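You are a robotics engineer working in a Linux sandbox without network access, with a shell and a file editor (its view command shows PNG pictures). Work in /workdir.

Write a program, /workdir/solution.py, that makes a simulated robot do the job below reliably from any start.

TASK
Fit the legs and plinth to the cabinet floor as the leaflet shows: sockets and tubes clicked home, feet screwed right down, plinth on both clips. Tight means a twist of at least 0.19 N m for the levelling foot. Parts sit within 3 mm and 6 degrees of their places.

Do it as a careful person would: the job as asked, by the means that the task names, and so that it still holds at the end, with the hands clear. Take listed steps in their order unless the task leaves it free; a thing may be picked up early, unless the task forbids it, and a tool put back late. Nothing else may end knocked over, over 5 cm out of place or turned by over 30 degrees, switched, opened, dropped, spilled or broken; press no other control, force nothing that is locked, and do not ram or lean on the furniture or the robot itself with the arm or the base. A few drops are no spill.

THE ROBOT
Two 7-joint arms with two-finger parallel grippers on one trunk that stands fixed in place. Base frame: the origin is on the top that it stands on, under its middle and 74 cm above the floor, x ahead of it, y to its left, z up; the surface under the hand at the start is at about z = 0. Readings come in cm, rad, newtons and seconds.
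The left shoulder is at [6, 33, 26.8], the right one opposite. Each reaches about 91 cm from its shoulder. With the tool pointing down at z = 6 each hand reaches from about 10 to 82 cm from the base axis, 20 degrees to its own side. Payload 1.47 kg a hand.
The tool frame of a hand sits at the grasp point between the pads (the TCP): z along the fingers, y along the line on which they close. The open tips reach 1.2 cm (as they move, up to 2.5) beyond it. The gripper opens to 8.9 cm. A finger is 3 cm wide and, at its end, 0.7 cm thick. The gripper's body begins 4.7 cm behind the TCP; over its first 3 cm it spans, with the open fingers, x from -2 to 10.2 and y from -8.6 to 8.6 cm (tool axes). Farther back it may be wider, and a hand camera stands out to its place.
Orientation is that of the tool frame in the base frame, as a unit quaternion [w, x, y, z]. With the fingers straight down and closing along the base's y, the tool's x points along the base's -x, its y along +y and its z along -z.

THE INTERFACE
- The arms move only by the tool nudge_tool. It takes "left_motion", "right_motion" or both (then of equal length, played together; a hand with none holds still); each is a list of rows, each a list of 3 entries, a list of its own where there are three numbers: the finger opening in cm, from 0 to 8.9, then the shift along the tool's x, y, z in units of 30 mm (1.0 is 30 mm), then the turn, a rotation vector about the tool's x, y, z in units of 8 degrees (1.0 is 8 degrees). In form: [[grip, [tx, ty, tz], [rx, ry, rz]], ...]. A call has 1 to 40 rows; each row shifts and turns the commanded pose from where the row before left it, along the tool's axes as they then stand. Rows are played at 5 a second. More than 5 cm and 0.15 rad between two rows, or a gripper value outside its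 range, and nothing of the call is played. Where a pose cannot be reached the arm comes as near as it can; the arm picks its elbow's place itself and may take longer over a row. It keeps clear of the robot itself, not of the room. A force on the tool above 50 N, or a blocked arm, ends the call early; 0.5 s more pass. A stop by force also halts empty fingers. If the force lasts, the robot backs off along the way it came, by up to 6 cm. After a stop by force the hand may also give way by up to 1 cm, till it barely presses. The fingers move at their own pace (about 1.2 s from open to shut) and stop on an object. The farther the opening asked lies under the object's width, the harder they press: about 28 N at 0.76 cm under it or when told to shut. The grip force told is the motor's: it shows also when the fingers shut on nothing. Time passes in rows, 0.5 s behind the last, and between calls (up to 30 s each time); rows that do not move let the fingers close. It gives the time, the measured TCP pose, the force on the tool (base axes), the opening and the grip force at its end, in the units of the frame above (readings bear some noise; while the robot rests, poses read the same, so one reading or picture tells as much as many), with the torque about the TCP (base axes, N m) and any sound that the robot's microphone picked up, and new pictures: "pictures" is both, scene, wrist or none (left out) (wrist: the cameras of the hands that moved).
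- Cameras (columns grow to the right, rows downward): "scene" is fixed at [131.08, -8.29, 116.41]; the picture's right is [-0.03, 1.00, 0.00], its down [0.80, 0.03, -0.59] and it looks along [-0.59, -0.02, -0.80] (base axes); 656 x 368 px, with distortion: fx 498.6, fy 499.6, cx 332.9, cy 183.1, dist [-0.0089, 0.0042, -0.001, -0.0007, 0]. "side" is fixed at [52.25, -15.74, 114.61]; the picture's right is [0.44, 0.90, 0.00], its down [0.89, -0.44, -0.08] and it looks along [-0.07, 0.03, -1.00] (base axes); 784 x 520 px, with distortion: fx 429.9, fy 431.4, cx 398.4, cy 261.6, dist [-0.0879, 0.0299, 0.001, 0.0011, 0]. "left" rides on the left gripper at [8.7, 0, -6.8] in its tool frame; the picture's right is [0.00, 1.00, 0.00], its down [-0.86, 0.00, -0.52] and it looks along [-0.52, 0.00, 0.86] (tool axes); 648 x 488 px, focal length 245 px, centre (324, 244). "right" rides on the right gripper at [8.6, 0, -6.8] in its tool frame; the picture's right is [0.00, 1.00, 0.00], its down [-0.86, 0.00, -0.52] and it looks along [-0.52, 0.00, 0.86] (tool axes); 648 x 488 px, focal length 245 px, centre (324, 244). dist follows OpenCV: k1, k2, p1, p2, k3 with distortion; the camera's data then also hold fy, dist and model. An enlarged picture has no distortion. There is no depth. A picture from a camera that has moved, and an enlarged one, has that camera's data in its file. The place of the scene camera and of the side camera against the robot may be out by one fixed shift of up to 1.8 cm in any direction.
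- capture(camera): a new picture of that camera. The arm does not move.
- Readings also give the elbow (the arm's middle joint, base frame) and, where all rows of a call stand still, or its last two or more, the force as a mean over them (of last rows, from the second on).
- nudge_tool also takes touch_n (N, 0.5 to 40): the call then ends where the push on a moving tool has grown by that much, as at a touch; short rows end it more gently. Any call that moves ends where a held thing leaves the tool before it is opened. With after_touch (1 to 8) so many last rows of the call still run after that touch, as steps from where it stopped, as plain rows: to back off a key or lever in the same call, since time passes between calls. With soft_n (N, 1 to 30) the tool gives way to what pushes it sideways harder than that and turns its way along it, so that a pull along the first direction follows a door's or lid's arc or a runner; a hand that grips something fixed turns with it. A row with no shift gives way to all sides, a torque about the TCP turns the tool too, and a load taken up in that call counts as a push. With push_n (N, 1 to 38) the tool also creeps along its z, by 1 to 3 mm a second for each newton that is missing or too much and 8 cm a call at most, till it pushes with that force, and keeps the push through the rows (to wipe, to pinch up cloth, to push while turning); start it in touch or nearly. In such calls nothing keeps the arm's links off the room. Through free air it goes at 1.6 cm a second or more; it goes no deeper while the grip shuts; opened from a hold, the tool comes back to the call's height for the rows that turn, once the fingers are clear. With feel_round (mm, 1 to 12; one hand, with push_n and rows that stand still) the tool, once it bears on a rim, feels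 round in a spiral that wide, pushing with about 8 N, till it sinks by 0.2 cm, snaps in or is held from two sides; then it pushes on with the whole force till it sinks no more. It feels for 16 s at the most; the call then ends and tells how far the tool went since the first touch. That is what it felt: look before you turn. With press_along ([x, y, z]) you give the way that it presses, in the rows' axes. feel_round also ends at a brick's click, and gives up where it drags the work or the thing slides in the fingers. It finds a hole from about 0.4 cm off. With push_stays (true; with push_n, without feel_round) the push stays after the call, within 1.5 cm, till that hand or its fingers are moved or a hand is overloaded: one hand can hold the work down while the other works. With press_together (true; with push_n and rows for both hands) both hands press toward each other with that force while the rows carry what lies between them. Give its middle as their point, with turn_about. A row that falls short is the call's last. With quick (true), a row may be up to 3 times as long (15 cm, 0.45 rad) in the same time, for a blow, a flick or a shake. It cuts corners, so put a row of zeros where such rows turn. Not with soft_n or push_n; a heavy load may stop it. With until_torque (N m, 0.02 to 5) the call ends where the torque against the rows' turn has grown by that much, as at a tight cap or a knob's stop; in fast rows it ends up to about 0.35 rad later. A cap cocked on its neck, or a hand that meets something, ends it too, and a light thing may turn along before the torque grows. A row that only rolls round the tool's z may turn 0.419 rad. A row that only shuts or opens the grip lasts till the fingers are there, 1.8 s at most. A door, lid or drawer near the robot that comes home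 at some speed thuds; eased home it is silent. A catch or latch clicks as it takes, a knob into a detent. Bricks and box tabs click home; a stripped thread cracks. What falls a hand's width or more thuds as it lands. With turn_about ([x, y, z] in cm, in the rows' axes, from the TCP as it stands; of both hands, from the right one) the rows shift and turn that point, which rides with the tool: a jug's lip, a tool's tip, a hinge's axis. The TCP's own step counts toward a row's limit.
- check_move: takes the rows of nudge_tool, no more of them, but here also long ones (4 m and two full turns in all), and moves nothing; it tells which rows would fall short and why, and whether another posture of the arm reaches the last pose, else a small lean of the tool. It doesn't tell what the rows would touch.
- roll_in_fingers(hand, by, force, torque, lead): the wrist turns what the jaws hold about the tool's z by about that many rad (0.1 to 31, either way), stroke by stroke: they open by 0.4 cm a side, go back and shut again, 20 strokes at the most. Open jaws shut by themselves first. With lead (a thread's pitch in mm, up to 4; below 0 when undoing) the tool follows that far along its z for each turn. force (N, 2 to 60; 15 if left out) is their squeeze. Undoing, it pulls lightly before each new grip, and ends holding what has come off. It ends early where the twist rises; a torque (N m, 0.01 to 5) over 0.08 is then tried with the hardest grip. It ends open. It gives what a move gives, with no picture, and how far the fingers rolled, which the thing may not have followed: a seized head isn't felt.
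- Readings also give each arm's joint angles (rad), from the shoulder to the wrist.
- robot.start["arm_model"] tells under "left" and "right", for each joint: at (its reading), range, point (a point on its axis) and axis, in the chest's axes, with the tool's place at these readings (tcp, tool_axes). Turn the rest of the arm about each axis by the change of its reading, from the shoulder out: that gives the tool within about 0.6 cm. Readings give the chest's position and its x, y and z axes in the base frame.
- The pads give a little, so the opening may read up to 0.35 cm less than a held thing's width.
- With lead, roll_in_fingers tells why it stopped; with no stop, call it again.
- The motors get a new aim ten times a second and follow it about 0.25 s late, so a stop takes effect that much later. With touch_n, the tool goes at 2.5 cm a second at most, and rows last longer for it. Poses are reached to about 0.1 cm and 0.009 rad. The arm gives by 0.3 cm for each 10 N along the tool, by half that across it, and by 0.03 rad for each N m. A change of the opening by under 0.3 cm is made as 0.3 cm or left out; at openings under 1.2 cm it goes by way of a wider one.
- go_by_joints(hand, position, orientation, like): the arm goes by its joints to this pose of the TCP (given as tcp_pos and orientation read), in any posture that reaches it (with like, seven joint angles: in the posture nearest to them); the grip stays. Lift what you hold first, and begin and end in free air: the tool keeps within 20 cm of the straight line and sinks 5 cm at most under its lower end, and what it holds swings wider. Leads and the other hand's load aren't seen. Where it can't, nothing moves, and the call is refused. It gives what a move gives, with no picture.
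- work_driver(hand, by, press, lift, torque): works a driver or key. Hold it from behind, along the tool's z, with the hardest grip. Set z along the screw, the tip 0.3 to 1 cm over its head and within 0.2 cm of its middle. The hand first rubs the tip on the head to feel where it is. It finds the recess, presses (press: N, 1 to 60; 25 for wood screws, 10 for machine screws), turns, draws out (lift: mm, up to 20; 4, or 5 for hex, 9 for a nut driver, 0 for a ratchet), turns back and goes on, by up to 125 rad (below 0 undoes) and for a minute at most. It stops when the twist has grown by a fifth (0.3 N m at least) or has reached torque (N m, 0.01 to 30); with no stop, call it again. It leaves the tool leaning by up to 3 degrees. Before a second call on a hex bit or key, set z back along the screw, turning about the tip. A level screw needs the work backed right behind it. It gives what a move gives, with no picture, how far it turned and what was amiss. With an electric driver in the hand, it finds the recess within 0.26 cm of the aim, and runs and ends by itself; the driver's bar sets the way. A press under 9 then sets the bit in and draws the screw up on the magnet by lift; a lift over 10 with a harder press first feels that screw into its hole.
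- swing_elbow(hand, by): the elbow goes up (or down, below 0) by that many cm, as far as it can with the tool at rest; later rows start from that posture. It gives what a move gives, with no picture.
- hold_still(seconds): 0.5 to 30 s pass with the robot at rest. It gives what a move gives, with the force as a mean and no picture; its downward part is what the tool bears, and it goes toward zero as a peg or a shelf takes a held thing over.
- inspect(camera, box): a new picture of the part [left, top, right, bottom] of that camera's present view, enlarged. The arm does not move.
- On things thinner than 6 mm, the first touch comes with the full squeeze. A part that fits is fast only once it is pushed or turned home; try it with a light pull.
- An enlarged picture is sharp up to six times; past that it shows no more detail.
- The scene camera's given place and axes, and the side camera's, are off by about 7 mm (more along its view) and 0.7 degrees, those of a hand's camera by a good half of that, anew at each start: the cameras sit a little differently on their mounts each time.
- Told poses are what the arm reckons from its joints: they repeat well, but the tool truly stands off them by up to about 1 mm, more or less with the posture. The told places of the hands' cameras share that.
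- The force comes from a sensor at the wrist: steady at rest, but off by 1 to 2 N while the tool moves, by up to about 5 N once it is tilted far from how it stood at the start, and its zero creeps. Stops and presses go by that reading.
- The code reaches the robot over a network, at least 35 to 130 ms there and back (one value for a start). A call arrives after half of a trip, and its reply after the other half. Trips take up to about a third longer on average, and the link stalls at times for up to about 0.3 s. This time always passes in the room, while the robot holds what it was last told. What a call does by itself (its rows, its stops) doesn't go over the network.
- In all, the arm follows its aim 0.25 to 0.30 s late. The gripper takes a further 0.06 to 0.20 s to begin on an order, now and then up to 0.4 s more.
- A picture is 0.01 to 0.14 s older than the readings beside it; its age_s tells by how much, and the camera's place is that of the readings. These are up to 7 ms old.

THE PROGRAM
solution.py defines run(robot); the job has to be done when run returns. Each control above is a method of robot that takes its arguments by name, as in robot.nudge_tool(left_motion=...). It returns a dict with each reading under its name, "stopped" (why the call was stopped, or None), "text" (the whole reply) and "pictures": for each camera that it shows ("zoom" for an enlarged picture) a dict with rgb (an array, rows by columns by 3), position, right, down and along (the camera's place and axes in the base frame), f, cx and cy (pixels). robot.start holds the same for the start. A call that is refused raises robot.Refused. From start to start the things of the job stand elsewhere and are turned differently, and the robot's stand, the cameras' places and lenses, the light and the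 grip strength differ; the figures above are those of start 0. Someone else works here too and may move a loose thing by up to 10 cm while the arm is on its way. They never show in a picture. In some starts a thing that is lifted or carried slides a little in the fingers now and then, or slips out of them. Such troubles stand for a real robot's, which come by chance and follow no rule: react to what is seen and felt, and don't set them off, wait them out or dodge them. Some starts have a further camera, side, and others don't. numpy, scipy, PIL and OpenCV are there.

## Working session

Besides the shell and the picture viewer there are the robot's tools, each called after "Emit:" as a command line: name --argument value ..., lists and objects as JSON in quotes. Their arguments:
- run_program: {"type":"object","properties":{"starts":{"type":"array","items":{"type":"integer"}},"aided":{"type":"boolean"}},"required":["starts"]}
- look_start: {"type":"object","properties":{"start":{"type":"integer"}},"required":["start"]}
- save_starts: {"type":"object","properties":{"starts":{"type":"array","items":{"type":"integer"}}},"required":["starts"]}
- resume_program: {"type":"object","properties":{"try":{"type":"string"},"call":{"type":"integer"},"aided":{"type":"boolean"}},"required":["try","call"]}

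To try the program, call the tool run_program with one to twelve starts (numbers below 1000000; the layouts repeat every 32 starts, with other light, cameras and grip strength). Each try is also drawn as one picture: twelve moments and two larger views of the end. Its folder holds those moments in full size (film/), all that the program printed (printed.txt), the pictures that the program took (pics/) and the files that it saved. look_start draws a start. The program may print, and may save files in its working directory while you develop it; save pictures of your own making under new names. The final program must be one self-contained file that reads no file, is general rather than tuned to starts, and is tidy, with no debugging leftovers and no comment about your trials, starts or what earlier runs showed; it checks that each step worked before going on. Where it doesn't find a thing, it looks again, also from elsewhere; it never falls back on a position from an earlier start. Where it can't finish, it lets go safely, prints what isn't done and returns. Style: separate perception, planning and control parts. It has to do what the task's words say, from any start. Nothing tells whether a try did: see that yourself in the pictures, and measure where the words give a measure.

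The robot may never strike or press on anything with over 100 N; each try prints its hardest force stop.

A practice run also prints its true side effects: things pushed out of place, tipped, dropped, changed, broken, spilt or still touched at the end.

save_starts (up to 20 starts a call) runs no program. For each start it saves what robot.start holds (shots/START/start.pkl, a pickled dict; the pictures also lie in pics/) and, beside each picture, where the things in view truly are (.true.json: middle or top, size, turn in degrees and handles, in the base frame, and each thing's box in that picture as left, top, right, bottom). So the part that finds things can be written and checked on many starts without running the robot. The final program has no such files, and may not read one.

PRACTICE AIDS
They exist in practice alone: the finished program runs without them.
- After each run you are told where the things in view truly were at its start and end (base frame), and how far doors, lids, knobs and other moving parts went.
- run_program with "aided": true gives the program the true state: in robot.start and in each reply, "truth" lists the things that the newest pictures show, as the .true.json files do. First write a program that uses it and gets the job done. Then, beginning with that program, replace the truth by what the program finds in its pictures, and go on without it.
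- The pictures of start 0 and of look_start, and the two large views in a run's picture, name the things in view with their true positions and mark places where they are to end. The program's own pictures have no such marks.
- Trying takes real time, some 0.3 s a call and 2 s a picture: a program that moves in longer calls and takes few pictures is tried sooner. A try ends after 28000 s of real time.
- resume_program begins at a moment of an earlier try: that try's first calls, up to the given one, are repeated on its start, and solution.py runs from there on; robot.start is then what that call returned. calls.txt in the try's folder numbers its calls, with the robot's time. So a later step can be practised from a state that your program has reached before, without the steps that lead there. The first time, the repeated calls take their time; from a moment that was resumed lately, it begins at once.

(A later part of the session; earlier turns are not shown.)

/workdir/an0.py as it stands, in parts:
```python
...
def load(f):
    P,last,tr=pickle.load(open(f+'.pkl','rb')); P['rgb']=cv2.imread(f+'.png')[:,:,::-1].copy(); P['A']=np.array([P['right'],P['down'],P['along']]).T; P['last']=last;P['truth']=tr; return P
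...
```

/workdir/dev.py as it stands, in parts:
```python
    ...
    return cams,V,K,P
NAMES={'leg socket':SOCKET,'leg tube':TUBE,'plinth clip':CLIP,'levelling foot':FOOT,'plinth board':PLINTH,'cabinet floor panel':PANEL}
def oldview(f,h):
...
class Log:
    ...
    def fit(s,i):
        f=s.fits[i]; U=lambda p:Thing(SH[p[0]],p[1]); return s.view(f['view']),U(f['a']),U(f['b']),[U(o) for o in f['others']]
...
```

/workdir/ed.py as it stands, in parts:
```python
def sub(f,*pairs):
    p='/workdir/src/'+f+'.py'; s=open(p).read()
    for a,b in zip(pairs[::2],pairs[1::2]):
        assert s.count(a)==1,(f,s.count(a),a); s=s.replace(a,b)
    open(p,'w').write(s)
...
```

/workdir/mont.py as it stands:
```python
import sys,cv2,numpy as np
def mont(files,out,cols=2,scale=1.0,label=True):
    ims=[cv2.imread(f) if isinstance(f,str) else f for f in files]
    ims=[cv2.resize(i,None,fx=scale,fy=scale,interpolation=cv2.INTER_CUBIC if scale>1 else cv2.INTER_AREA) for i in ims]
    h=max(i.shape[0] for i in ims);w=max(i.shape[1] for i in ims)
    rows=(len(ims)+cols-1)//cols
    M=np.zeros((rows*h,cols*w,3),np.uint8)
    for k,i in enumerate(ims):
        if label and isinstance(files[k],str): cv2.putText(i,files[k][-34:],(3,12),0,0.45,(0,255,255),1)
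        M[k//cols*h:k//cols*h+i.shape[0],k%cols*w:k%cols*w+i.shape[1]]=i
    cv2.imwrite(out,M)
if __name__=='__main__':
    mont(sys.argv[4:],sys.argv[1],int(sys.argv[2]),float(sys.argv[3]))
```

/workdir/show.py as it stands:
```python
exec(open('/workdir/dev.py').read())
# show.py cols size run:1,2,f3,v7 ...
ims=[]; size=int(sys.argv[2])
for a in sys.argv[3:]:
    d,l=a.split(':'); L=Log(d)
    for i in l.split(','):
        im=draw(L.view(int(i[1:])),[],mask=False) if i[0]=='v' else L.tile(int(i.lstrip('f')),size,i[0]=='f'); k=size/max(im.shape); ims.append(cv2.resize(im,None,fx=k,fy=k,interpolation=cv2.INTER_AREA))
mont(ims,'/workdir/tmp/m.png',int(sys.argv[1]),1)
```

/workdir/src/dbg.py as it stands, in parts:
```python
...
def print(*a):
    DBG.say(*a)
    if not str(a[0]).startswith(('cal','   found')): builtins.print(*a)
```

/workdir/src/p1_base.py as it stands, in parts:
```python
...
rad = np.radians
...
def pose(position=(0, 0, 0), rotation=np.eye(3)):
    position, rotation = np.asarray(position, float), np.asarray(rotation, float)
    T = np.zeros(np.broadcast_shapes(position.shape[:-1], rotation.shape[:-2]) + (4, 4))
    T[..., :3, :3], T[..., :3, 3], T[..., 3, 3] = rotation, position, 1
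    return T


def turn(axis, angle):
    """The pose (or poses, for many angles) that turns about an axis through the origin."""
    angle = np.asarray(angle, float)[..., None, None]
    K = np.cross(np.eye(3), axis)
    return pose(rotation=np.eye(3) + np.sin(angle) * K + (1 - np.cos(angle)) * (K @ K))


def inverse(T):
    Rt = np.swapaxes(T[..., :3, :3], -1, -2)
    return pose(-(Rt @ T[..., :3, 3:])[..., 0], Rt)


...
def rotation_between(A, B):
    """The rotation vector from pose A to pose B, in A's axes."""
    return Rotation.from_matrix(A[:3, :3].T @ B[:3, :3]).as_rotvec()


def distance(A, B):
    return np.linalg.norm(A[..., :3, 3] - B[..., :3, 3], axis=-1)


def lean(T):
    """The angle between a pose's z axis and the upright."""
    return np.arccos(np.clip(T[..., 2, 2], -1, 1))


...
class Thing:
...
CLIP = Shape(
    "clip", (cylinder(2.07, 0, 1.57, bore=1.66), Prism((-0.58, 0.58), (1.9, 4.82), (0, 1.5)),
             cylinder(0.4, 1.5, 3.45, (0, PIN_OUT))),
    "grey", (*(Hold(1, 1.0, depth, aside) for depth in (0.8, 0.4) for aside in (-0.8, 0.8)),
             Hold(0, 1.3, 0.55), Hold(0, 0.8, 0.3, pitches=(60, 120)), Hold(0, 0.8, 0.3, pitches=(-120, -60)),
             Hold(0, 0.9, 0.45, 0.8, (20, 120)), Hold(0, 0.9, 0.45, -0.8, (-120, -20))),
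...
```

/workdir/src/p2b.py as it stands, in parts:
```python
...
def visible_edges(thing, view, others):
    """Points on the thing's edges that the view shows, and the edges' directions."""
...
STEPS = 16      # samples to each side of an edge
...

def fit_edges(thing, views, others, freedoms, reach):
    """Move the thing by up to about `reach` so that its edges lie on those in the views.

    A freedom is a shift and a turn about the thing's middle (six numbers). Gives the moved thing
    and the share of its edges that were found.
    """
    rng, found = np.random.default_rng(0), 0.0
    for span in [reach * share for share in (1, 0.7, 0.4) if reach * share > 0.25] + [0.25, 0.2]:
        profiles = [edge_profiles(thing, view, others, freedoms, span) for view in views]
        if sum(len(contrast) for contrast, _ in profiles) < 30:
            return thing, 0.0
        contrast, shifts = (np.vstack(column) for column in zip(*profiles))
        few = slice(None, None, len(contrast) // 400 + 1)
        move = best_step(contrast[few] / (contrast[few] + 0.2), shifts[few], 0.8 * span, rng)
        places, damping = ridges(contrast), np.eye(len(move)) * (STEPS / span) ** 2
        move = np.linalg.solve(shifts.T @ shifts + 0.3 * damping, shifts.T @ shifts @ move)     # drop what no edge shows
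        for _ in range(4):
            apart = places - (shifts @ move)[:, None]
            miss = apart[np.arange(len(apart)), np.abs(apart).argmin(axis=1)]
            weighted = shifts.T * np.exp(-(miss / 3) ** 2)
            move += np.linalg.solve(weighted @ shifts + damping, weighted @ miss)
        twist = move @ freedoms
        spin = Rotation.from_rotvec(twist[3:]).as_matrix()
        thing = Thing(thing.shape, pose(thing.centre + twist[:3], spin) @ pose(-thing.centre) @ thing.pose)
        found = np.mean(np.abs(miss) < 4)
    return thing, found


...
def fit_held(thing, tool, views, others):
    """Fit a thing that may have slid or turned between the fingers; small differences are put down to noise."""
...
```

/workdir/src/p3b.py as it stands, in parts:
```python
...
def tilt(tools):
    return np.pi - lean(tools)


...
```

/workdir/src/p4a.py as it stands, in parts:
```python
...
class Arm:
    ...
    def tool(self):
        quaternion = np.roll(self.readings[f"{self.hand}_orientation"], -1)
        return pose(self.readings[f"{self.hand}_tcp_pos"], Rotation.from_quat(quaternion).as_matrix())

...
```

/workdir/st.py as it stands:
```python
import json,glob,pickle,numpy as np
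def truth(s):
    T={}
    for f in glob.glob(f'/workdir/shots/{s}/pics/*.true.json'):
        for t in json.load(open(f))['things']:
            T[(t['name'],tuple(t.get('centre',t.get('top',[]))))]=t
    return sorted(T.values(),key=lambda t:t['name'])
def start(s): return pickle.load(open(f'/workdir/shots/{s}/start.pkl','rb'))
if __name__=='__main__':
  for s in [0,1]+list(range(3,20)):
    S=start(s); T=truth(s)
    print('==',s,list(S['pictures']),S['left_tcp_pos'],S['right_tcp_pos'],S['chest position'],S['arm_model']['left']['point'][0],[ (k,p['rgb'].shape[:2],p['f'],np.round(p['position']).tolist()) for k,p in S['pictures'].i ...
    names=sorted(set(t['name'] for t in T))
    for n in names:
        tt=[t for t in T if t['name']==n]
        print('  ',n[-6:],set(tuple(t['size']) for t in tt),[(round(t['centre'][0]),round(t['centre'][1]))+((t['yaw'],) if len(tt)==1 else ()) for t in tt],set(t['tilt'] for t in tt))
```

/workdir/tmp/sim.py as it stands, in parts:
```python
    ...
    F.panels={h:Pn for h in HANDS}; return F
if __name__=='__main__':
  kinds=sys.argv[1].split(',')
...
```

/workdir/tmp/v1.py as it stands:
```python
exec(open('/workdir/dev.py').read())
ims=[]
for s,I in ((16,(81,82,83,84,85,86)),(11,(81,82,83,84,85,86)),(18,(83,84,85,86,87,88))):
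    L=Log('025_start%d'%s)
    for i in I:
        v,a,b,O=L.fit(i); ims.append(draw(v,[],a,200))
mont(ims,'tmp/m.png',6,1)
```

```bash
cd /workdir && cat > tmp/h2.py <<'EOF'
exec(open('/workdir/dev.py').read())
import os
def true_of(v,t):
    c=[x for x in v.truth or [] if t.shape.name in x['name'].replace('plinth clip','clip') and 'centre' in x]
    return min(c,key=lambda x:np.linalg.norm(x['centre']-t.centre)) if c else None
if __name__=='__main__':
  for d in sorted(glob.glob('/workdir/runs/02[1-9]_*/dbg.pkl')):
    d=d.split('/')[-2]
    try: L=Log(d)
    except Exception as e: continue
    for i,f in enumerate(L.fits):
        if f['tag']!='held' or f['a'][0]=='plinth': continue
        v,a,b,O=L.fit(i); x=true_of(v,a)
        off=np.array([0,0,.16])*(a.shape is CLIP)
        ea=(x['centre']-a.centre-off) if x else np.zeros(3); eb=(x['centre']-b.centre-off) if x else np.zeros(3)
        mv=b.centre-a.centre
        if np.linalg.norm(mv)>0.01 or np.linalg.norm(ea)>0.25 or f['share']<.55:
            print(d[2:].replace('_start','s'),i,a.shape.name,'w%.1f'%v.gap,'t%d'%np.degrees(tilt(v.tool)),'%.2f'%f['share'],'n',len(visible_edges(a,v,O)[0]),'mv',mv.round(1),'rot %.0f'%np.degrees(a.pose[:3,:3]@rotation_between(a.pose,b.pose)@v.tool[:3,1]),*(('TRUE',ea.round(1),'tilt',x['tilt']) if x else ()))
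EOF
python3 tmp/h2.py | sed 's/  */ /g; s/\[ /[/g; s/ \]/]/g'
```

```text
4s10 1 socket w4.0 t0 0.70 n 154 mv [0.1 -0. 0.1] rot -3
4s10 13 socket w4.1 t15 0.88 n 177 mv [-0.1 -0. -0.2] rot -1
4s10 27 tube w3.1 t30 0.98 n 49 mv [0.3 -0. -0.] rot -2
4s10 38 clip w4.1 t0 0.72 n 162 mv [0.1 0. 0.3] rot -9
4s15 9 socket w4.0 t15 0.88 n 157 mv [-0.1 0.2 -0.1] rot -1
4s15 17 tube w3.2 t15 0.79 n 62 mv [-0.1 0. -0.3] rot -3
4s17 2 socket w4.0 t0 0.66 n 155 mv [0.4 0. -0.5] rot -3
4s17 15 socket w4.1 t10 0.54 n 182 mv [0. 0. 0.] rot 0
4s17 17 socket w4.1 t44 0.84 n 163 mv [0.3 -0.2 -0.] rot -1
4s17 46 clip w4.1 t30 0.77 n 125 mv [-0.3 0.3 -0.] rot 2
4s17 50 clip w4.1 t0 0.77 n 158 mv [-0.1 -0. -0.2] rot -1
4s18 39 clip w4.1 t14 0.72 n 149 mv [0. 0.1 -0.2] rot -2
4s19 9 socket w4.0 t7 0.76 n 173 mv [0. -0.3 -0.8] rot -0
4s19 27 tube w3.1 t60 0.88 n 94 mv [-0.4 1. -0.8] rot 5
4s7 21 tube w3.2 t59 0.99 n 81 mv [-0.1 -0.2 -0.1] rot 0
4s7 25 tube w3.2 t59 0.82 n 78 mv [-0.2 -0. 0.] rot 1
4s8 32 tube w3.2 t31 0.83 n 128 mv [-0.2 -0.3 -0.6] rot 9
4s9 38 clip w4.1 t0 0.79 n 157 mv [0.3 0.1 0.6] rot -19
4s9 40 clip w4.0 t18 0.80 n 164 mv [-0.1 -0. 0.] rot -0
5s1 11 socket w4.0 t0 0.68 n 149 mv [-0. 0. -1.4] rot 0
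5s1 35 tube w3.1 t60 0.99 n 72 mv [-0.1 0.1 -0.1] rot -2
5s1 39 clip w1.2 t0 0.77 n 130 mv [0. 0.1 -0.3] rot -4
5s11 17 tube w3.2 t59 0.87 n 73 mv [-0.1 0.2 0.] rot 1
5s11 32 tube w3.1 t0 0.47 n 107 mv [0. 0. 0.] rot 0
5s11 34 tube w3.1 t37 1.00 n 65 mv [0.3 0.1 -0.3] rot -0
5s11 62 foot w5.5 t0 0.76 n 83 mv [0. 0.2 -0.1] rot -1
5s12 9 socket w4.1 t22 0.72 n 185 mv [0. 0.3 -0.1] rot -1
5s12 47 foot w5.6 t0 0.64 n 83 mv [0. 0.1 -0.2] rot -1
5s12 55 foot w5.6 t0 0.69 n 83 mv [0. 0.1 -0.3] rot -1
5s12 59 foot w5.6 t7 0.73 n 96 mv [-0. -0.1 -0.2] rot -1
5s14 13 socket w4.0 t15 0.80 n 168 mv [0.1 -0.4 -0.4] rot 0
5s16 13 socket w4.1 t30 0.81 n 200 mv [-0.3 -0. 0.1] rot -1
5s16 49 clip w4.0 t37 0.85 n 112 mv [-0.2 -0.1 -0.] rot 3
5s16 59 foot w5.5 t0 0.75 n 83 mv [0. 0.1 -0.3] rot -0
5s16 67 foot w5.5 t0 0.76 n 82 mv [0. 0.1 -0.3] rot -0
5s18 21 tube w3.1 t0 0.67 n 87 mv [0.1 -0. 0.2] rot 0
5s18 29 tube w3.1 t59 0.48 n 72 mv [-0.1 -0. 1.4] rot -1
5s18 31 tube w3.1 t59 0.56 n 74 mv [0.3 -0.6 0.1] rot 14
5s18 33 tube w3.1 t18 0.88 n 115 mv [1.5 -0.6 1.2] rot -14
5s18 36 tube w3.1 t59 0.88 n 71 mv [-0.1 -0. -0.2] rot 1
5s18 57 foot w5.5 t0 0.52 n 81 mv [0. 0. 0.] rot 0
5s18 69 foot w5.5 t7 0.76 n 91 mv [-0.1 -0.2 -0.2] rot -1
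5s19 1 socket w4.0 t0 0.77 n 153 mv [0.3 -0.1 -0.3] rot 3
5s19 14 socket w4.0 t0 0.84 n 146 mv [-0. -0.1 -0.] rot 3
5s19 22 tube w3.1 t52 0.96 n 49 mv [0.1 -0.2 0.] rot -2
5s19 44 clip w4.1 t29 0.75 n 137 mv [-0.1 -0.2 -0.1] rot -3
5s19 46 clip w1.2 t0 0.79 n 137 mv [0.1 0. -0.1] rot -3
5s4 1 socket w4.0 t0 0.80 n 152 mv [0. -0.2 -0.] rot 4
5s4 31 tube w3.1 t0 0.94 n 113 mv [-0. -0. -0.1] rot -2
5s4 39 clip w1.2 t0 0.73 n 128 mv [0. 0. -0.3] rot -4
5s5 11 socket w4.0 t0 0.73 n 159 mv [-0.2 -0.1 0.2] rot -1
5s5 15 socket w3.9 t0 0.36 n 147 mv [0. 0. 0.] rot 0
5s5 19 tube w3.1 t0 0.87 n 67 mv [-0.2 0.1 0.2] rot -0
5s5 41 clip w4.1 t37 0.81 n 116 mv [0.1 0.2 -0.1] rot 2
5s7 39 tube w3.2 t7 0.96 n 81 mv [-0. -0.1 -0.] rot -2
5s7 41 tube w3.1 t45 0.99 n 65 mv [0. 0.2 -0.] rot -3
7s0 14 socket w4.1 t0 0.71 n 153 mv [-0.1 0.1 0.] rot -0 TRUE [-0.1 -0. 0.1] tilt 0
7s0 23 tube w3.2 t37 0.69 n 109 mv [0.9 0.3 0.2] rot 17 TRUE [0.8 0.5 0.2] tilt 13
7s1 9 socket w4.0 t0 0.20 n 147 mv [0. 0. 0.] rot 0 TRUE [-0.1 0.1 0.1] tilt 0
7s1 21 tube w3.1 t0 0.79 n 67 mv [0.7 -0. 0.] rot 11 TRUE [-0. 0.1 -0.] tilt 0
7s1 23 tube w3.1 t11 0.72 n 39 mv [0. 0. 0.] rot 0 TRUE [-0.7 0.1 -0.3] tilt 11
7s1 25 tube w3.1 t11 0.84 n 40 mv [-0.8 0.1 0.] rot -9 TRUE [-0.7 0.2 -0.1] tilt 8
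7s1 27 tube w3.1 t2 0.82 n 60 mv [0. 0. 0.] rot 0 TRUE [0.2 -0. -0.2] tilt 1
7s1 50 clip w1.2 t0 0.46 n 26 mv [-0.4 -0. 0.2] rot 0 TRUE [-0.1 -0.1 0.1] tilt 0
7s1 68 foot w5.5 t0 0.71 n 85 mv [0. 0. 0.] rot 0 TRUE [-0.1 0.3 -0.1] tilt 0
7s11 1 socket w4.1 t0 0.78 n 153 mv [-0. 0. -0.1] rot 3 TRUE [0. 0. -0.1] tilt 0
7s13 22 tube w3.1 t60 0.51 n 72 mv [0. 0. 0.] rot 0 TRUE [0. 0.1 0.] tilt 0
7s13 27 tube w3.1 t37 0.98 n 48 mv [0.3 0.2 0.1] rot -4 TRUE [-0. -0. 0.] tilt 1
7s13 66 foot w3.4 t40 0.90 n 115 mv [0.1 0.1 -0.2] rot -1 TRUE [0. 0.2 -0.2] tilt 90
7s14 38 clip w1.2 t0 0.78 n 133 mv [0.1 0.1 -0.4] rot -4 TRUE [0.1 0.1 -0.3] tilt 5
7s14 67 foot w5.5 t52 0.59 n 119 mv [-0.2 0.1 0.1] rot -5 TRUE [-0.1 0.1 0.1] tilt 1
7s15 19 tube w3.2 t14 0.88 n 70 mv [-0. 0. 0.3] rot 0 TRUE [0.1 0. 0.2] tilt 0
7s15 40 clip w1.2 t0 0.40 n 26 mv [-0.3 -0.7 1.1] rot -7 TRUE [-0. -0. 0.] tilt 1
7s16 12 socket w4.1 t7 0.77 n 182 mv [-0.1 -0.1 -0.1] rot -1 TRUE [-0. -0. -0.1] tilt 1
7s16 29 tube w3.2 t60 0.73 n 62 mv [0.3 -0.1 -0.] rot -5 TRUE [-0. -0. 0.] tilt 1
7s16 37 tube w3.1 t0 0.55 n 64 mv [0. 0. 0.] rot 0 TRUE [-0. 0.1 0.1] tilt 0
7s16 48 clip w4.1 t37 0.72 n 123 mv [-0.2 -0.1 0.1] rot 2 TRUE [-0. -0.1 0.] tilt 0
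7s19 13 socket w4.1 t0 0.87 n 152 mv [-0. -0.1 -0.1] rot 4 TRUE [0. 0. -0.1] tilt 0
7s19 21 tube w3.1 t52 0.91 n 51 mv [0.1 -0.2 -0.] rot -3 TRUE [-0.1 0.1 -0.1] tilt 0
7s19 25 tube w3.1 t60 0.81 n 59 mv [0. -0.4 0.1] rot -5 TRUE [-0. 0.1 0.] tilt 0
7s19 27 tube w3.1 t55 0.81 n 49 mv [-0. -0.1 0.] rot 2 TRUE [0.1 0.4 -0.] tilt 5
7s19 31 tube w3.2 t60 0.88 n 73 mv [0.1 -0.1 -0.] rot -2 TRUE [0.1 -0.1 0.1] tilt 1
7s19 35 clip w1.2 t0 0.61 n 36 mv [0.2 0.1 -0.1] rot -1 TRUE [0. 0.1 -0.] tilt 1
7s6 2 socket w4.1 t0 0.79 n 160 mv [0.2 -0.4 0.2] rot -0 TRUE [0.3 -0.5 0.3] tilt 0
7s6 10 socket w4.0 t7 0.69 n 175 mv [-0.1 0.1 -0.2] rot -1 TRUE [0. 0.1 -0.1] tilt 0
7s6 14 socket w4.0 t22 0.83 n 174 mv [-0.2 -0.1 -0.] rot -0 TRUE [-0.1 -0. -0.1] tilt 0
7s6 18 tube w3.1 t59 0.80 n 71 mv [-0.3 0.1 0.1] rot -6 TRUE [0.1 0. 0.1] tilt 0
7s6 20 tube w3.1 t54 0.73 n 59 mv [0. 0. 0.] rot 0 TRUE [0.4 -0. -0.] tilt 5
7s6 22 tube w3.1 t54 0.72 n 60 mv [0. 0. 0.] rot 0 TRUE [0.4 -0. -0.1] tilt 5
7s6 24 tube w3.1 t54 0.90 n 50 mv [0. 0. 0.] rot 0 TRUE [-0.1 -0.3 -0.1] tilt 5
7s6 49 clip w4.1 t37 0.83 n 124 mv [1.2 0.5 0.2] rot 6 TRUE [-0.1 0. -0.] tilt 0
7s7 25 tube w3.1 t45 0.97 n 66 mv [-0.1 -0.1 -0.2] rot -2 TRUE [-0. -0.1 -0.2] tilt 3
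```

```bash
cd /workdir && sed -n 100,169p src/p2a.py; sed -n 60,174p src/p3a.py; grep -c SABOTAGE runs/027_*/dbg.txt | tr '\n' ' '; python3 - <<'EOF'
import st
for s in [0,1,3,4,5,6,7,8,9,10,11,12,13,14,15,16,17,18,19]:
    S=st.start(s); P=S['pictures']['scene']
    print(s,[round(x) for x in P['position']],[round(x,2) for x in P['along']],P['rgb'].shape[:2],round(P['f']),P.get('model'),[round(x,3) for x in P.get('dist',[])][:2],'side' in S['pictures'])
print(P.keys())
EOF
```

```text
    """Interpolated values of an image at a two-dimensional array of pixels."""
    return cv2.remap(image, pixels.astype(np.float32), None, cv2.INTER_LINEAR, borderValue=(outside,) * 4)


def ramp(values, zero, one):
    return np.clip((values - zero) / (one - zero), 0, 1)


def blank_hull(image, pixels):
    cv2.fillConvexPoly(image, cv2.convexHull(np.clip(np.round(pixels), -2e4, 2e4).astype(np.int32)), 0)


def match_holes(view, about=0.0):
    """The panel's pose from its pattern of holes, with the holes seen and their pixels; or None.

    The pattern is the same after half a turn: the heading nearer to `about` is taken.
    """
    spots, holes = view.on_level(view.dots, PANEL_TOP)[:, :2] @ (1, 1j), HOLES[:, :2] @ (1, 1j)
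    first, second = (n.ravel() for n in np.indices((len(spots),) * 2))
    guesses = []
    for a, b in ((0, 14), (5, 11), (2, 12), (7, 9), (0, 5), (11, 14)):
        spins = (spots[second] - spots[first]) / (holes[b] - holes[a])
        fit = (np.abs(np.abs(spins) - 1) < 0.08) & (np.cos(np.angle(spins) - about) >= 0)
        guesses += zip(spins[fit], spots[first[fit]] - spins[fit] * holes[a])
    if not guesses:
        return None
    misses = [np.abs((spin * holes + shift)[:, None] - spots) for spin, shift in guesses]
    best = np.argmin(np.minimum(np.min(misses, axis=2), 0.6).sum(axis=1))
    (spin, shift), seen = guesses[best], misses[best].min(axis=1) < 0.6
    panel = pose([shift.real, shift.imag, 0]) @ turn(Z, np.angle(spin))
    return (panel, HOLES[seen], view.dots[misses[best].argmin(axis=1)[seen]]) if seen.sum() >= 10 else None


def calibrate(camera, views, about):
    """Find the camera's true mount and its colours from views of the panel; gives the panel's pose."""
    matches = [(view, *match) for view in views if (match := match_holes(view, about))]
    if len(matches) < 4:
        raise Setback("the holes of the cabinet floor were seen from too few sides")

    def unpack(p):
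        camera.error = pose(p[:3], Rotation.from_rotvec(p[3:6]).as_matrix())
        return matches[0][1] @ pose([p[6], p[7], 0]) @ turn(Z, p[8])

    def misfit(p):
        panel = unpack(p)
        misses = [(view.on_level(pixels, PANEL_TOP) - apply(panel, holes))[:, :2].ravel() * min(view.focal / 600, 1)
                  for view, _, holes, pixels in matches]
        return np.concatenate(misses + [0.08 * p[:3], 6 * p[3:6]])

    result = least_squares(misfit, np.zeros(9), loss="soft_l1", f_scale=0.05)
    print("cal", len(matches), np.round(result.x[:3], 3), np.degrees(result.x[3:6]).round(2), np.sqrt(np.mean(result.fun ** 2)).round(4))  #DBG
    panel = unpack(result.x)
    if np.median(np.abs(result.fun)) > 0.08:
        raise Setback("the views of the cabinet floor disagree")
    middle = apply(panel, grid(np.linspace(-6, 6, 7), np.linspace(-8, 4, 7), [PANEL_TOP]))
    whites = sorted((view.colour_at(middle) for view, *_ in matches), key=np.max)
    tone = np.mean(whites[:len(whites) // 3], axis=0)       # the brightest ones may be washed out
    camera.white = tone / tone.mean() * np.median(whites)
    return panel


def face_plinth_side(panel, views):
    """Turn the panel's pose so that y points to the plinth's side, where the margin is wider."""
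    margin = grid(np.linspace(-12, 12, 25), [12.0, 12.6], [PANEL_TOP])
    flipped = panel @ pose([*2 * STATIONS.mean(axis=0), 0]) @ turn(Z, np.pi)

    def whiteness(T):
        return np.nanmedian([view.colour_at(apply(T, margin)).min() for view in views])

    return max(panel, flipped, key=whiteness)

def clearance(balls, things):
    """The least gap between sets of balls (..., n, 4) and the things or the table, which counts fourfold."""
    flat = balls.reshape(-1, 4)
    gaps = np.minimum(4 * (flat[:, 2] - flat[:, 3]), PLENTY)
    for thing in things:
        offset = flat[:, :3] - thing.centre
        near = np.flatnonzero(np.einsum("ij,ij->i", offset, offset) < (thing.shape.reach + PLENTY + flat[:, 3]) ** 2)
        if len(near):
            gaps[near] = np.minimum(gaps[near], thing.depth(flat[near, :3]) - flat[near, 3])
    return gaps.reshape(balls.shape[:-1]).min(axis=-1)


def ball_gap(a, b):
    apart = np.linalg.norm(a[..., :, None, :3] - b[..., None, :, :3], axis=-1)
    return (apart - a[..., :, None, 3] - b[..., None, :, 3]).min(axis=(-1, -2))


class Space:
    """The room that one arm has among the given things and the other arm; `barred` postures are no goals."""

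    def __init__(self, kinematics, things, other_arm, barred=()):
        self.kinematics, self.things, self.other_arm, self.barred = kinematics, things, other_arm, barred

    def room_at(self, joints, hand, tools=None):
        """The clearance of the arm and of the balls `hand` (in the tool frame) in these postures."""
        upper, fore, wrist = self.kinematics.balls(joints)
        tools = self.kinematics.frames(joints)[-1] if tools is None else tools
        room = clearance(np.concatenate([upper, fore, wrist, carry(tools, hand)], axis=1), self.things)
        bulk = np.concatenate([wrist, carry(tools, hand[::-4])], axis=1)
        apart = ball_gap(np.concatenate([upper, fore, bulk], axis=1), self.other_arm) - ARMS_APART
        return np.minimum.reduce([room, apart, ball_gap(bulk, upper)])

    def check(self, tools, hand):
        """Joint angles and clearance for tool poses of any array shape; out of reach is -PLENTY."""
        flat = tools.reshape(-1, 4, 4)
        joints, reachable = self.kinematics.solve(flat)
        room = np.full(len(flat), -PLENTY)
        if reachable.any():
            room[reachable] = self.room_at(joints[reachable], hand, flat[reachable])
        for posture in self.barred:
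            room[np.all(np.abs(joints - posture) < (0.15,) * 6 + (0.8,), axis=1)] = -PLENTY
        return joints.reshape(tools.shape[:-2] + (7,)), room.reshape(tools.shape[:-2])

    def swing_is_clear(self, start, goal, hand, margin):
        """Whether the arm can go straight by its joints; near its ends it may be as tight as they are."""
        count = int(np.abs(goal - start).max() / 0.05) + 8
        path = np.linspace(start, goal, count)
        room = self.room_at(path, hand)
        tools = self.kinematics.frames(path)[-1]
        corners, heights = apply(tools, 5 * np.eye(3)), (carry(tools, hand) @ (0, 0, 1, -1)).min(axis=1)
        gone = [np.linalg.norm(corners - corners[end], axis=2).max(axis=1) for end in (0, -1)]
        needed = np.minimum(room[0] + 0.12 * gone[0], room[-1] + 0.12 * gone[1]) - 0.15
        return np.all(room >= np.minimum(needed, margin)) and heights.min() > min(heights[0], heights[-1], 6) - 0.5

    def stopovers(self, start, goal, hand, margin):
        """Clear postures that a way between two others may pass: above them, and out over the table."""
        ends = np.array([start, goal])
        tools = self.kinematics.frames(ends)[-1]
        lifted = raised(tools[:, None], np.array([4, 8, 13, 19, 26]))
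        drawn_back = tools[:, None] @ pose(np.outer([-6, -14], Z))
        spots = grid([32, 42], np.sign(self.kinematics.shoulder[1]) * np.array([0, 20]), [30])
        outward = pose(spots, tools[:, None, :3, :3])
        postures, reachable = self.kinematics.solve(np.hstack([lifted, drawn_back, outward]).reshape(-1, 4, 4))
        folded = np.vstack([ends - (0, back, 0, 0, 0, 0, 0) for back in (0.25, 0.5)])
        postures = np.vstack([postures[reachable], folded[folded[:, 1] > -1.3]])
        return postures[self.room_at(postures, hand) > min(margin, self.room_at(ends, hand).min())]

    def route(self, start, goal, hand):
        """Postures to pass on the shortest clear way from start to goal, or None."""
        if self.swing_is_clear(start, goal, hand, 1.2):
            return [goal]
        for margin in (1.2, 0.5, 0.1):
            nodes = np.vstack([start, goal, self.stopovers(start, goal, hand, margin)])
            steps = np.abs(nodes[:, None] - nodes)
            lengths = 0.5 + steps.max(axis=2) + 0.2 * steps.sum(axis=2)
            clear = lru_cache(maxsize=None)(lambda a, b: self.swing_is_clear(nodes[a], nodes[b], hand, margin))
            while (onward := dijkstra(lengths, indices=1, return_predecessors=True)[1])[0] >= 0:
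                way = [0]
                while way[-1] != 1 and clear(way[-1], onward[way[-1]]):
                    way.append(onward[way[-1]])
                if way[-1] == 1:
                    return list(nodes[way[1:]])
                lengths[way[-1], onward[way[-1]]] = lengths[onward[way[-1]], way[-1]] = 0
        return None


def viewpoints(space, camera, joints, target, count, span=42.0, aside=0, slants=(12, 20, 28)):
    """Up to `count` postures from which the camera sees the target from well spread directions.

    With `aside`, the camera looks that many degrees to the left and right of the target by turns.
    """
    choices = np.arange(0, 360, 20), slants, [0, -40, 40, -80, 80, 180], np.unique([-aside, aside])
    around, slant, roll, pan = (rad(angles).ravel() for angles in np.meshgrid(*choices))
    eyes = (pose(target) @ turn(Z, around) @ turn(Y, slant) @ pose(span * Z) @ turn(Z, roll - np.pi / 2)
            @ turn(Y, pan) @ turn(X, np.pi - rad(10)))
    postures, room = space.check(eyes @ inverse(camera), hand_balls(FULL_OPEN))
    hidden = np.any([hidden_by(thing, eyes[:, :3, 3], target + Z, 0.6) for thing in space.things], axis=0)
    merit = np.where(room > 1.2, -0.05 * np.abs(roll) - 0.6 * hidden, -np.inf)
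    chosen, sights = [], eyes[:, :3, 3] / span
    spread = 0.3 * slant - 0.05 * np.abs(postures - joints).max(axis=1)
    while len(chosen) < count and np.isfinite(merit).any():
        chosen.append(np.argmax(merit + spread + np.sign(pan) * (-1) ** (len(chosen) // 2)))
        merit[chosen[-1]] = -np.inf
        spread = np.linalg.norm(sights[:, None] - sights[chosen], axis=2).min(axis=1)
    tours = [postures[list(order)] for order in itertools.permutations(chosen)]
    return list(min(tours, key=lambda t: np.abs(np.diff(np.vstack([joints, t]), axis=0)).max(axis=1, initial=0).sum()))


def nearest_posture(space, joints, tools, hand):
    """Of these tool poses, the index and posture of a clear one that takes little movement; or None."""
    postures, room = space.check(np.stack([tools, raised(tools, -2.0)]), hand)
    effort = np.abs(postures[0] - joints).sum(axis=1) - 4 * room[0] + 10 * np.maximum(np.abs(postures[0, :, 6]) - 2.4, 0)
    effort[(room[0] < 0.1) | (room[1] <= -PLENTY)] = np.inf
    return (effort.argmin(), postures[0, effort.argmin()]) if np.isfinite(effort).any() else None
runs/027_start0/dbg.txt:4 runs/027_start1/dbg.txt:0 runs/027_start11/dbg.txt:4 runs/027_start13/dbg.txt:4 runs/027_start14/dbg.txt:3 runs/027_start15/dbg.txt:2 runs/027_start16/dbg.txt:4 runs/027_start19/dbg.txt:0 runs/027_start6/dbg.txt:1 runs/027_start7/dbg.txt:2 0 [131, -8, 116] [np.float64(-0.59), np.float64(-0.02), np.float64(-0.8)] (368, 656) 499 radial [np.float64(-0.009), np.float64(0.004)] True
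1 [123, -4, 67] [np.float64(-0.76), np.float64(-0.03), np.float64(-0.65)] (368, 656) 427 radial [np.float64(-0.009), np.float64(0.004)] True
3 [114, 1, 90] [np.float64(-0.66), np.float64(-0.02), np.float64(-0.75)] (368, 656) 476 radial [np.float64(-0.009), np.float64(0.004)] True
4 [109, -22, 85] [np.float64(-0.6), np.float64(0.14), np.float64(-0.79)] (368, 656) 334 radial [np.float64(-0.009), np.float64(0.004)] True
5 [30, -93, 71] [np.float64(0.18), np.float64(0.74), np.float64(-0.65)] (368, 656) 361 radial [np.float64(-0.009), np.float64(0.004)] True
6 [40, -75, 84] [np.float64(0.09), np.float64(0.62), np.float64(-0.78)] (368, 656) 326 radial [np.float64(-0.009), np.float64(0.004)] True
7 [53, -85, 72] [np.float64(-0.0), np.float64(0.74), np.float64(-0.67)] (368, 656) 347 radial [np.float64(-0.009), np.float64(0.004)] True
8 [121, -21, 79] [np.float64(-0.67), np.float64(0.12), np.float64(-0.73)] (368, 656) 385 radial [np.float64(-0.009), np.float64(0.004)] True
9 [117, -20, 88] [np.float64(-0.63), np.float64(0.1), np.float64(-0.77)] (368, 656) 408 radial [np.float64(-0.009), np.float64(0.004)] True
10 [66, -72, 89] [np.float64(-0.11), np.float64(0.61), np.float64(-0.78)] (368, 656) 333 radial [np.float64(-0.009), np.float64(0.004)] True
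11 [110, -25, 97] [np.float64(-0.56), np.float64(0.2), np.float64(-0.8)] (368, 656) 359 radial [np.float64(-0.009), np.float64(0.004)] True
12 [120, -18, 80] [np.float64(-0.72), np.float64(0.03), np.float64(-0.69)] (368, 656) 462 radial [np.float64(-0.009), np.float64(0.004)] True
13 [-5, 43, 84] [np.float64(0.42), np.float64(-0.5), np.float64(-0.76)] (368, 656) 399 radial [np.float64(-0.009), np.float64(0.004)] True
14 [56, 102, 91] [np.float64(-0.12), np.float64(-0.8), np.float64(-0.59)] (368, 656) 499 radial [np.float64(-0.009), np.float64(0.004)] True
15 [70, -65, 93] [np.float64(-0.15), np.float64(0.54), np.float64(-0.83)] (368, 656) 299 radial [np.float64(-0.009), np.float64(0.004)] True
16 [39, -83, 77] [np.float64(0.08), np.float64(0.7), np.float64(-0.71)] (368, 656) 334 radial [np.float64(-0.009), np.float64(0.004)] True
17 [109, 6, 83] [np.float64(-0.67), np.float64(-0.11), np.float64(-0.73)] (368, 656) 486 radial [np.float64(-0.009), np.float64(0.004)] True
18 [111, -27, 84] [np.float64(-0.6), np.float64(0.18), np.float64(-0.78)] (368, 656) 355 radial [np.float64(-0.009), np.float64(0.004)] True
19 [107, -23, 90] [np.float64(-0.6), np.float64(0.07), np.float64(-0.79)] (368, 656) 393 radial [np.float64(-0.009), np.float64(0.004)] True
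dict_keys(['position', 'right', 'down', 'along', 'f', 'cx', 'cy', 'fy', 'dist', 'model', 'age_s', 'rgb'])
```

View /workdir/start0/pics/000_scene.png

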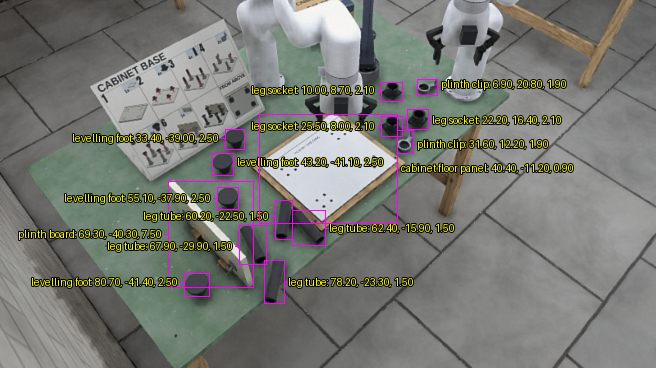

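```bash
cd /workdir && echo 0 > tmp/drop.txt && cp -r src tmp/src_027 && cat > tmp/h3.py <<'EOF'
exec(open('/workdir/dev.py').read())
import os,builtins
from multiprocessing import Pool
cv2.setNumThreads(1)
_p=print
def print(*a,**k): pass
if len(sys.argv)>1: exec(open(sys.argv[1]).read())
def true_of(v,t):
    c=[x for x in v.truth or [] if t.shape.name in x['name'].replace('plinth clip','clip') and 'centre' in x]
    return min(c,key=lambda x:np.linalg.norm(x['centre']-t.centre)) if c else None
def one(d):
    L=Log(d); out=[]; rng=np.random.default_rng(len(d)+len(L.fits))
    for i,f in enumerate(L.fits):
        if f['tag']!='held' or f['a'][0]=='plinth': continue
        v,a,b,O=L.fit(i); x=true_of(v,a)
        if not x or lean(a.pose)>.02: continue
        ea=x['centre']-a.centre-np.array([0,0,.16])*(a.shape is CLIP)
        if np.linalg.norm(ea)>0.22 or x['tilt']>1:
            s,sh=fit_held(a,v.tool,[v],O); out.append(('real',a.shape.name,d,i,np.linalg.norm(ea[:2]),x['tilt'],np.linalg.norm((ea+a.centre-s.centre)[:2]),np.degrees(lean(s.pose)),sh)); continue
        for kind in ('steady','slide','pivot'):
            ang=rng.uniform(0,6.3); P=pose(); pinch=v.tool@pose(1.2*Z)
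            if kind=='slide': P=pose(rng.uniform(.4,1.5)*np.array([np.cos(ang),0,np.sin(ang)]))@turn(Y,rad(rng.normal()*2))
            if kind=='pivot': P=turn(Y,rad(rng.uniform(5,18)*rng.choice([-1,1])))
            g=Thing(a.shape,pinch@P@inverse(pinch)@a.pose)
            s,sh=fit_held(g,v.tool,[v],O)
            out.append((kind,a.shape.name,d,i,np.linalg.norm((s.pose-a.pose)[:2,3]),np.degrees(lean(s.pose)),sh))
    return out
ds=[d.split('/')[-2] for d in sorted(glob.glob('/workdir/runs/027_*/dbg.pkl'))]
t=time.time()
with Pool(2) as p: R=sum(p.map(one,ds,1),[])
_p('time',round(time.time()-t))
for kind in ('steady','slide','pivot'):
    line=kind
    for n in ('socket','tube','clip','foot'):
        E=np.array([r[4:] for r in R if r[0]==kind and r[1]==n]); bad=(E[:,0]>.3)|(E[:,1]>3.5); vb=(E[:,0]>.6)|(E[:,1]>7)
        line+=' | %s %d/%d/%d %.2f %.1f'%(n,vb.sum(),bad.sum(),len(E),E[:,0].mean(),E[:,1].mean())
    _p(line)
_p('real:',' ; '.join('%s %s#%d %.1f/%d -> %.1f/%.0f'%(r[1],r[2][9:],*r[3:8]) for r in R if r[0]=='real'))
_p('steady bad:',[(r[2][9:],r[3]) for r in R if r[0]=='steady' and (r[4]>.3 or r[5]>3.5)])
pickle.dump(R,open('/workdir/tmp/h3.pkl','wb'))
EOF
OMP_NUM_THREADS=1 timeout 560 python3 tmp/h3.py
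```

```text
time 66
steady | socket 0/2/38 0.02 0.4 | tube 0/5/36 0.02 1.0 | clip 2/2/12 0.11 1.4 | foot 0/1/15 0.00 0.5
slide | socket 0/5/38 0.13 1.4 | tube 3/9/36 0.22 3.1 | clip 3/4/12 0.43 2.2 | foot 0/2/15 0.15 0.9
pivot | socket 0/5/38 0.12 1.5 | tube 2/6/36 0.12 1.7 | clip 4/5/12 0.33 3.9 | foot 0/2/15 0.15 0.9
real: tube 0#23 1.0/13 -> 0.2/18 ; tube 0#25 0.2/5 -> 0.2/0 ; tube 1#23 0.7/11 -> 0.7/0 ; tube 1#25 0.7/8 -> 0.7/0 ; tube 1#27 0.2/1 -> 0.2/0 ; foot 1#68 0.3/0 -> 0.3/0 ; foot 13#53 0.2/0 -> 0.2/0 ; clip 14#38 0.2/5 -> 0.1/5 ; socket 15#1 0.2/0 -> 0.2/0 ; socket 15#15 0.1/2 -> 0.1/0 ; tube 15#19 0.1/0 -> 0.1/0 ; tube 19#27 0.4/5 -> 0.6/2 ; socket 6#2 0.6/0 -> 0.2/0 ; tube 6#20 0.4/5 -> 0.4/0 ; tube 6#22 0.4/5 -> 0.4/0 ; tube 6#24 0.3/5 -> 0.3/0 ; tube 7#25 0.1/3 -> 0.1/2
steady bad: [('1', 50), ('11', 1), ('13', 27), ('14', 67), ('15', 40), ('16', 29), ('19', 13), ('19', 21), ('19', 25), ('6', 18)]
```

```bash
cd /workdir && cat ed.py && python3 - <<'EOF'
from ed import *
sub('p2b','def fit_edges(thing, views, others, freedoms, reach):','def fit_edges(thing, views, others, freedoms, reach, within=0.05):',
 'and the share of its edges that were found.','and the share of its edges that were found within the given distance.',
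 'found = np.mean(np.abs(miss) < 4)','found = np.mean(np.abs(miss) * span / STEPS < within)')
EOF
for e in "W=.1 PEN=.1 LAM=.02" "W=.1 PEN=.1 LAM=0" "W=.07 PEN=.15 LAM=.01"; do echo $e; env $e OMP_NUM_THREADS=1 timeout 560 python3 tmp/h3.py tmp/v1.py 2>&1| grep -v '^real\|^time' | tail -4; done
```

```text
def sub(f,*pairs):
    p='/workdir/src/'+f+'.py'; s=open(p).read()
    for a,b in zip(pairs[::2],pairs[1::2]):
        assert s.count(a)==1,(f,s.count(a),a); s=s.replace(a,b)
    open(p,'w').write(s)
def between(f,a,b,new):
    p='/workdir/src/'+f+'.py'; s=open(p).read(); assert s.count(a)==1,(f,s.count(a),a); i=s.index(a); j=s.index(b,i+1) if b else len(s)
    open(p,'w').write(s[:i]+new+s[j:])
W=.1 PEN=.1 LAM=.02
steady | socket 0/1/38 0.01 0.3 | tube 0/0/36 0.00 0.2 | clip 0/0/12 0.00 0.2 | foot 1/1/15 0.01 0.6
slide | socket 0/3/38 0.13 0.9 | tube 5/14/36 0.31 3.2 | clip 4/5/12 0.47 1.1 | foot 2/2/15 0.22 2.9
pivot | socket 1/8/38 0.14 1.7 | tube 6/15/36 0.23 3.3 | clip 2/3/12 0.16 3.8 | foot 0/1/15 0.14 0.9
steady bad: [('14', 67), ('19', 13)]
W=.1 PEN=.1 LAM=0
steady | socket 0/1/38 0.01 0.3 | tube 0/0/36 0.01 0.2 | clip 0/0/12 0.02 0.4 | foot 1/1/15 0.02 0.7
slide | socket 1/2/38 0.13 0.8 | tube 6/9/36 0.26 2.8 | clip 3/4/12 0.38 1.9 | foot 1/3/15 0.22 2.8
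pivot | socket 0/6/38 0.13 1.6 | tube 4/9/36 0.14 2.4 | clip 2/3/12 0.16 3.7 | foot 3/4/15 0.16 2.3
steady bad: [('11', 1), ('14', 67)]
W=.07 PEN=.15 LAM=.01
steady | socket 0/1/38 0.02 0.4 | tube 0/0/36 0.00 0.2 | clip 0/0/12 0.02 0.4 | foot 0/1/15 0.00 0.5
slide | socket 0/4/38 0.13 1.0 | tube 7/11/36 0.27 2.2 | clip 4/5/12 0.50 1.2 | foot 2/3/15 0.23 2.9
pivot | socket 1/7/38 0.14 1.7 | tube 3/9/36 0.16 2.5 | clip 3/4/12 0.18 4.4 | foot 0/2/15 0.15 0.9
steady bad: [('14', 67), ('19', 13)]
```

```bash
cd /workdir && python3 show.py 3 420 027_start6:18 027_start19:25,13 027_start1:21,9 027_start14:67; python3 - <<'EOF'
import pickle
R=pickle.load(open('/workdir/tmp/h3.pkl','rb'))
print([(r[0][0],r[1][:2],r[2][9:],r[3],round(float(r[4]),1),round(r[5]),round(float(r[6]),2)) for r in R if r[0] in('slide','pivot') and (r[4]>.6 or r[5]>7)])
EOF
```

```text
[('s', 'tu', '1', 17, 1.3, 0, 0.43), ('s', 'tu', '1', 21, 1.4, 0, 0.31), ('p', 'cl', '1', 50, 0.4, 12, 0.0), ('s', 'fo', '1', 64, 1.0, 27, 0.79), ('s', 'tu', '11', 17, 0.9, 4, 0.54), ('s', 'cl', '14', 44, 1.5, 1, 0.69), ('p', 'cl', '14', 44, 0.3, 10, 0.67), ('s', 'fo', '14', 67, 0.3, 9, 0.77), ('s', 'cl', '15', 40, 1.1, 2, 0.0), ('p', 'cl', '15', 40, 0.6, 17, 0.0), ('p', 'tu', '16', 25, 0.2, 9, 0.78), ('s', 'cl', '16', 48, 1.5, 2, 0.56), ('s', 'tu', '19', 21, 0.6, 1, 0.32), ('s', 'tu', '19', 25, 0.1, 11, 0.84), ('p', 'tu', '19', 31, 0.5, 9, 0.82), ('s', 'cl', '19', 35, 0.9, 1, 0.0), ('p', 'so', '6', 6, 0.4, 9, 0.76), ('s', 'tu', '6', 18, 0.6, 17, 0.83), ('p', 'tu', '6', 18, 0.5, 14, 0.8), ('s', 'tu', '7', 18, 0.6, 1, 0.3)]
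```

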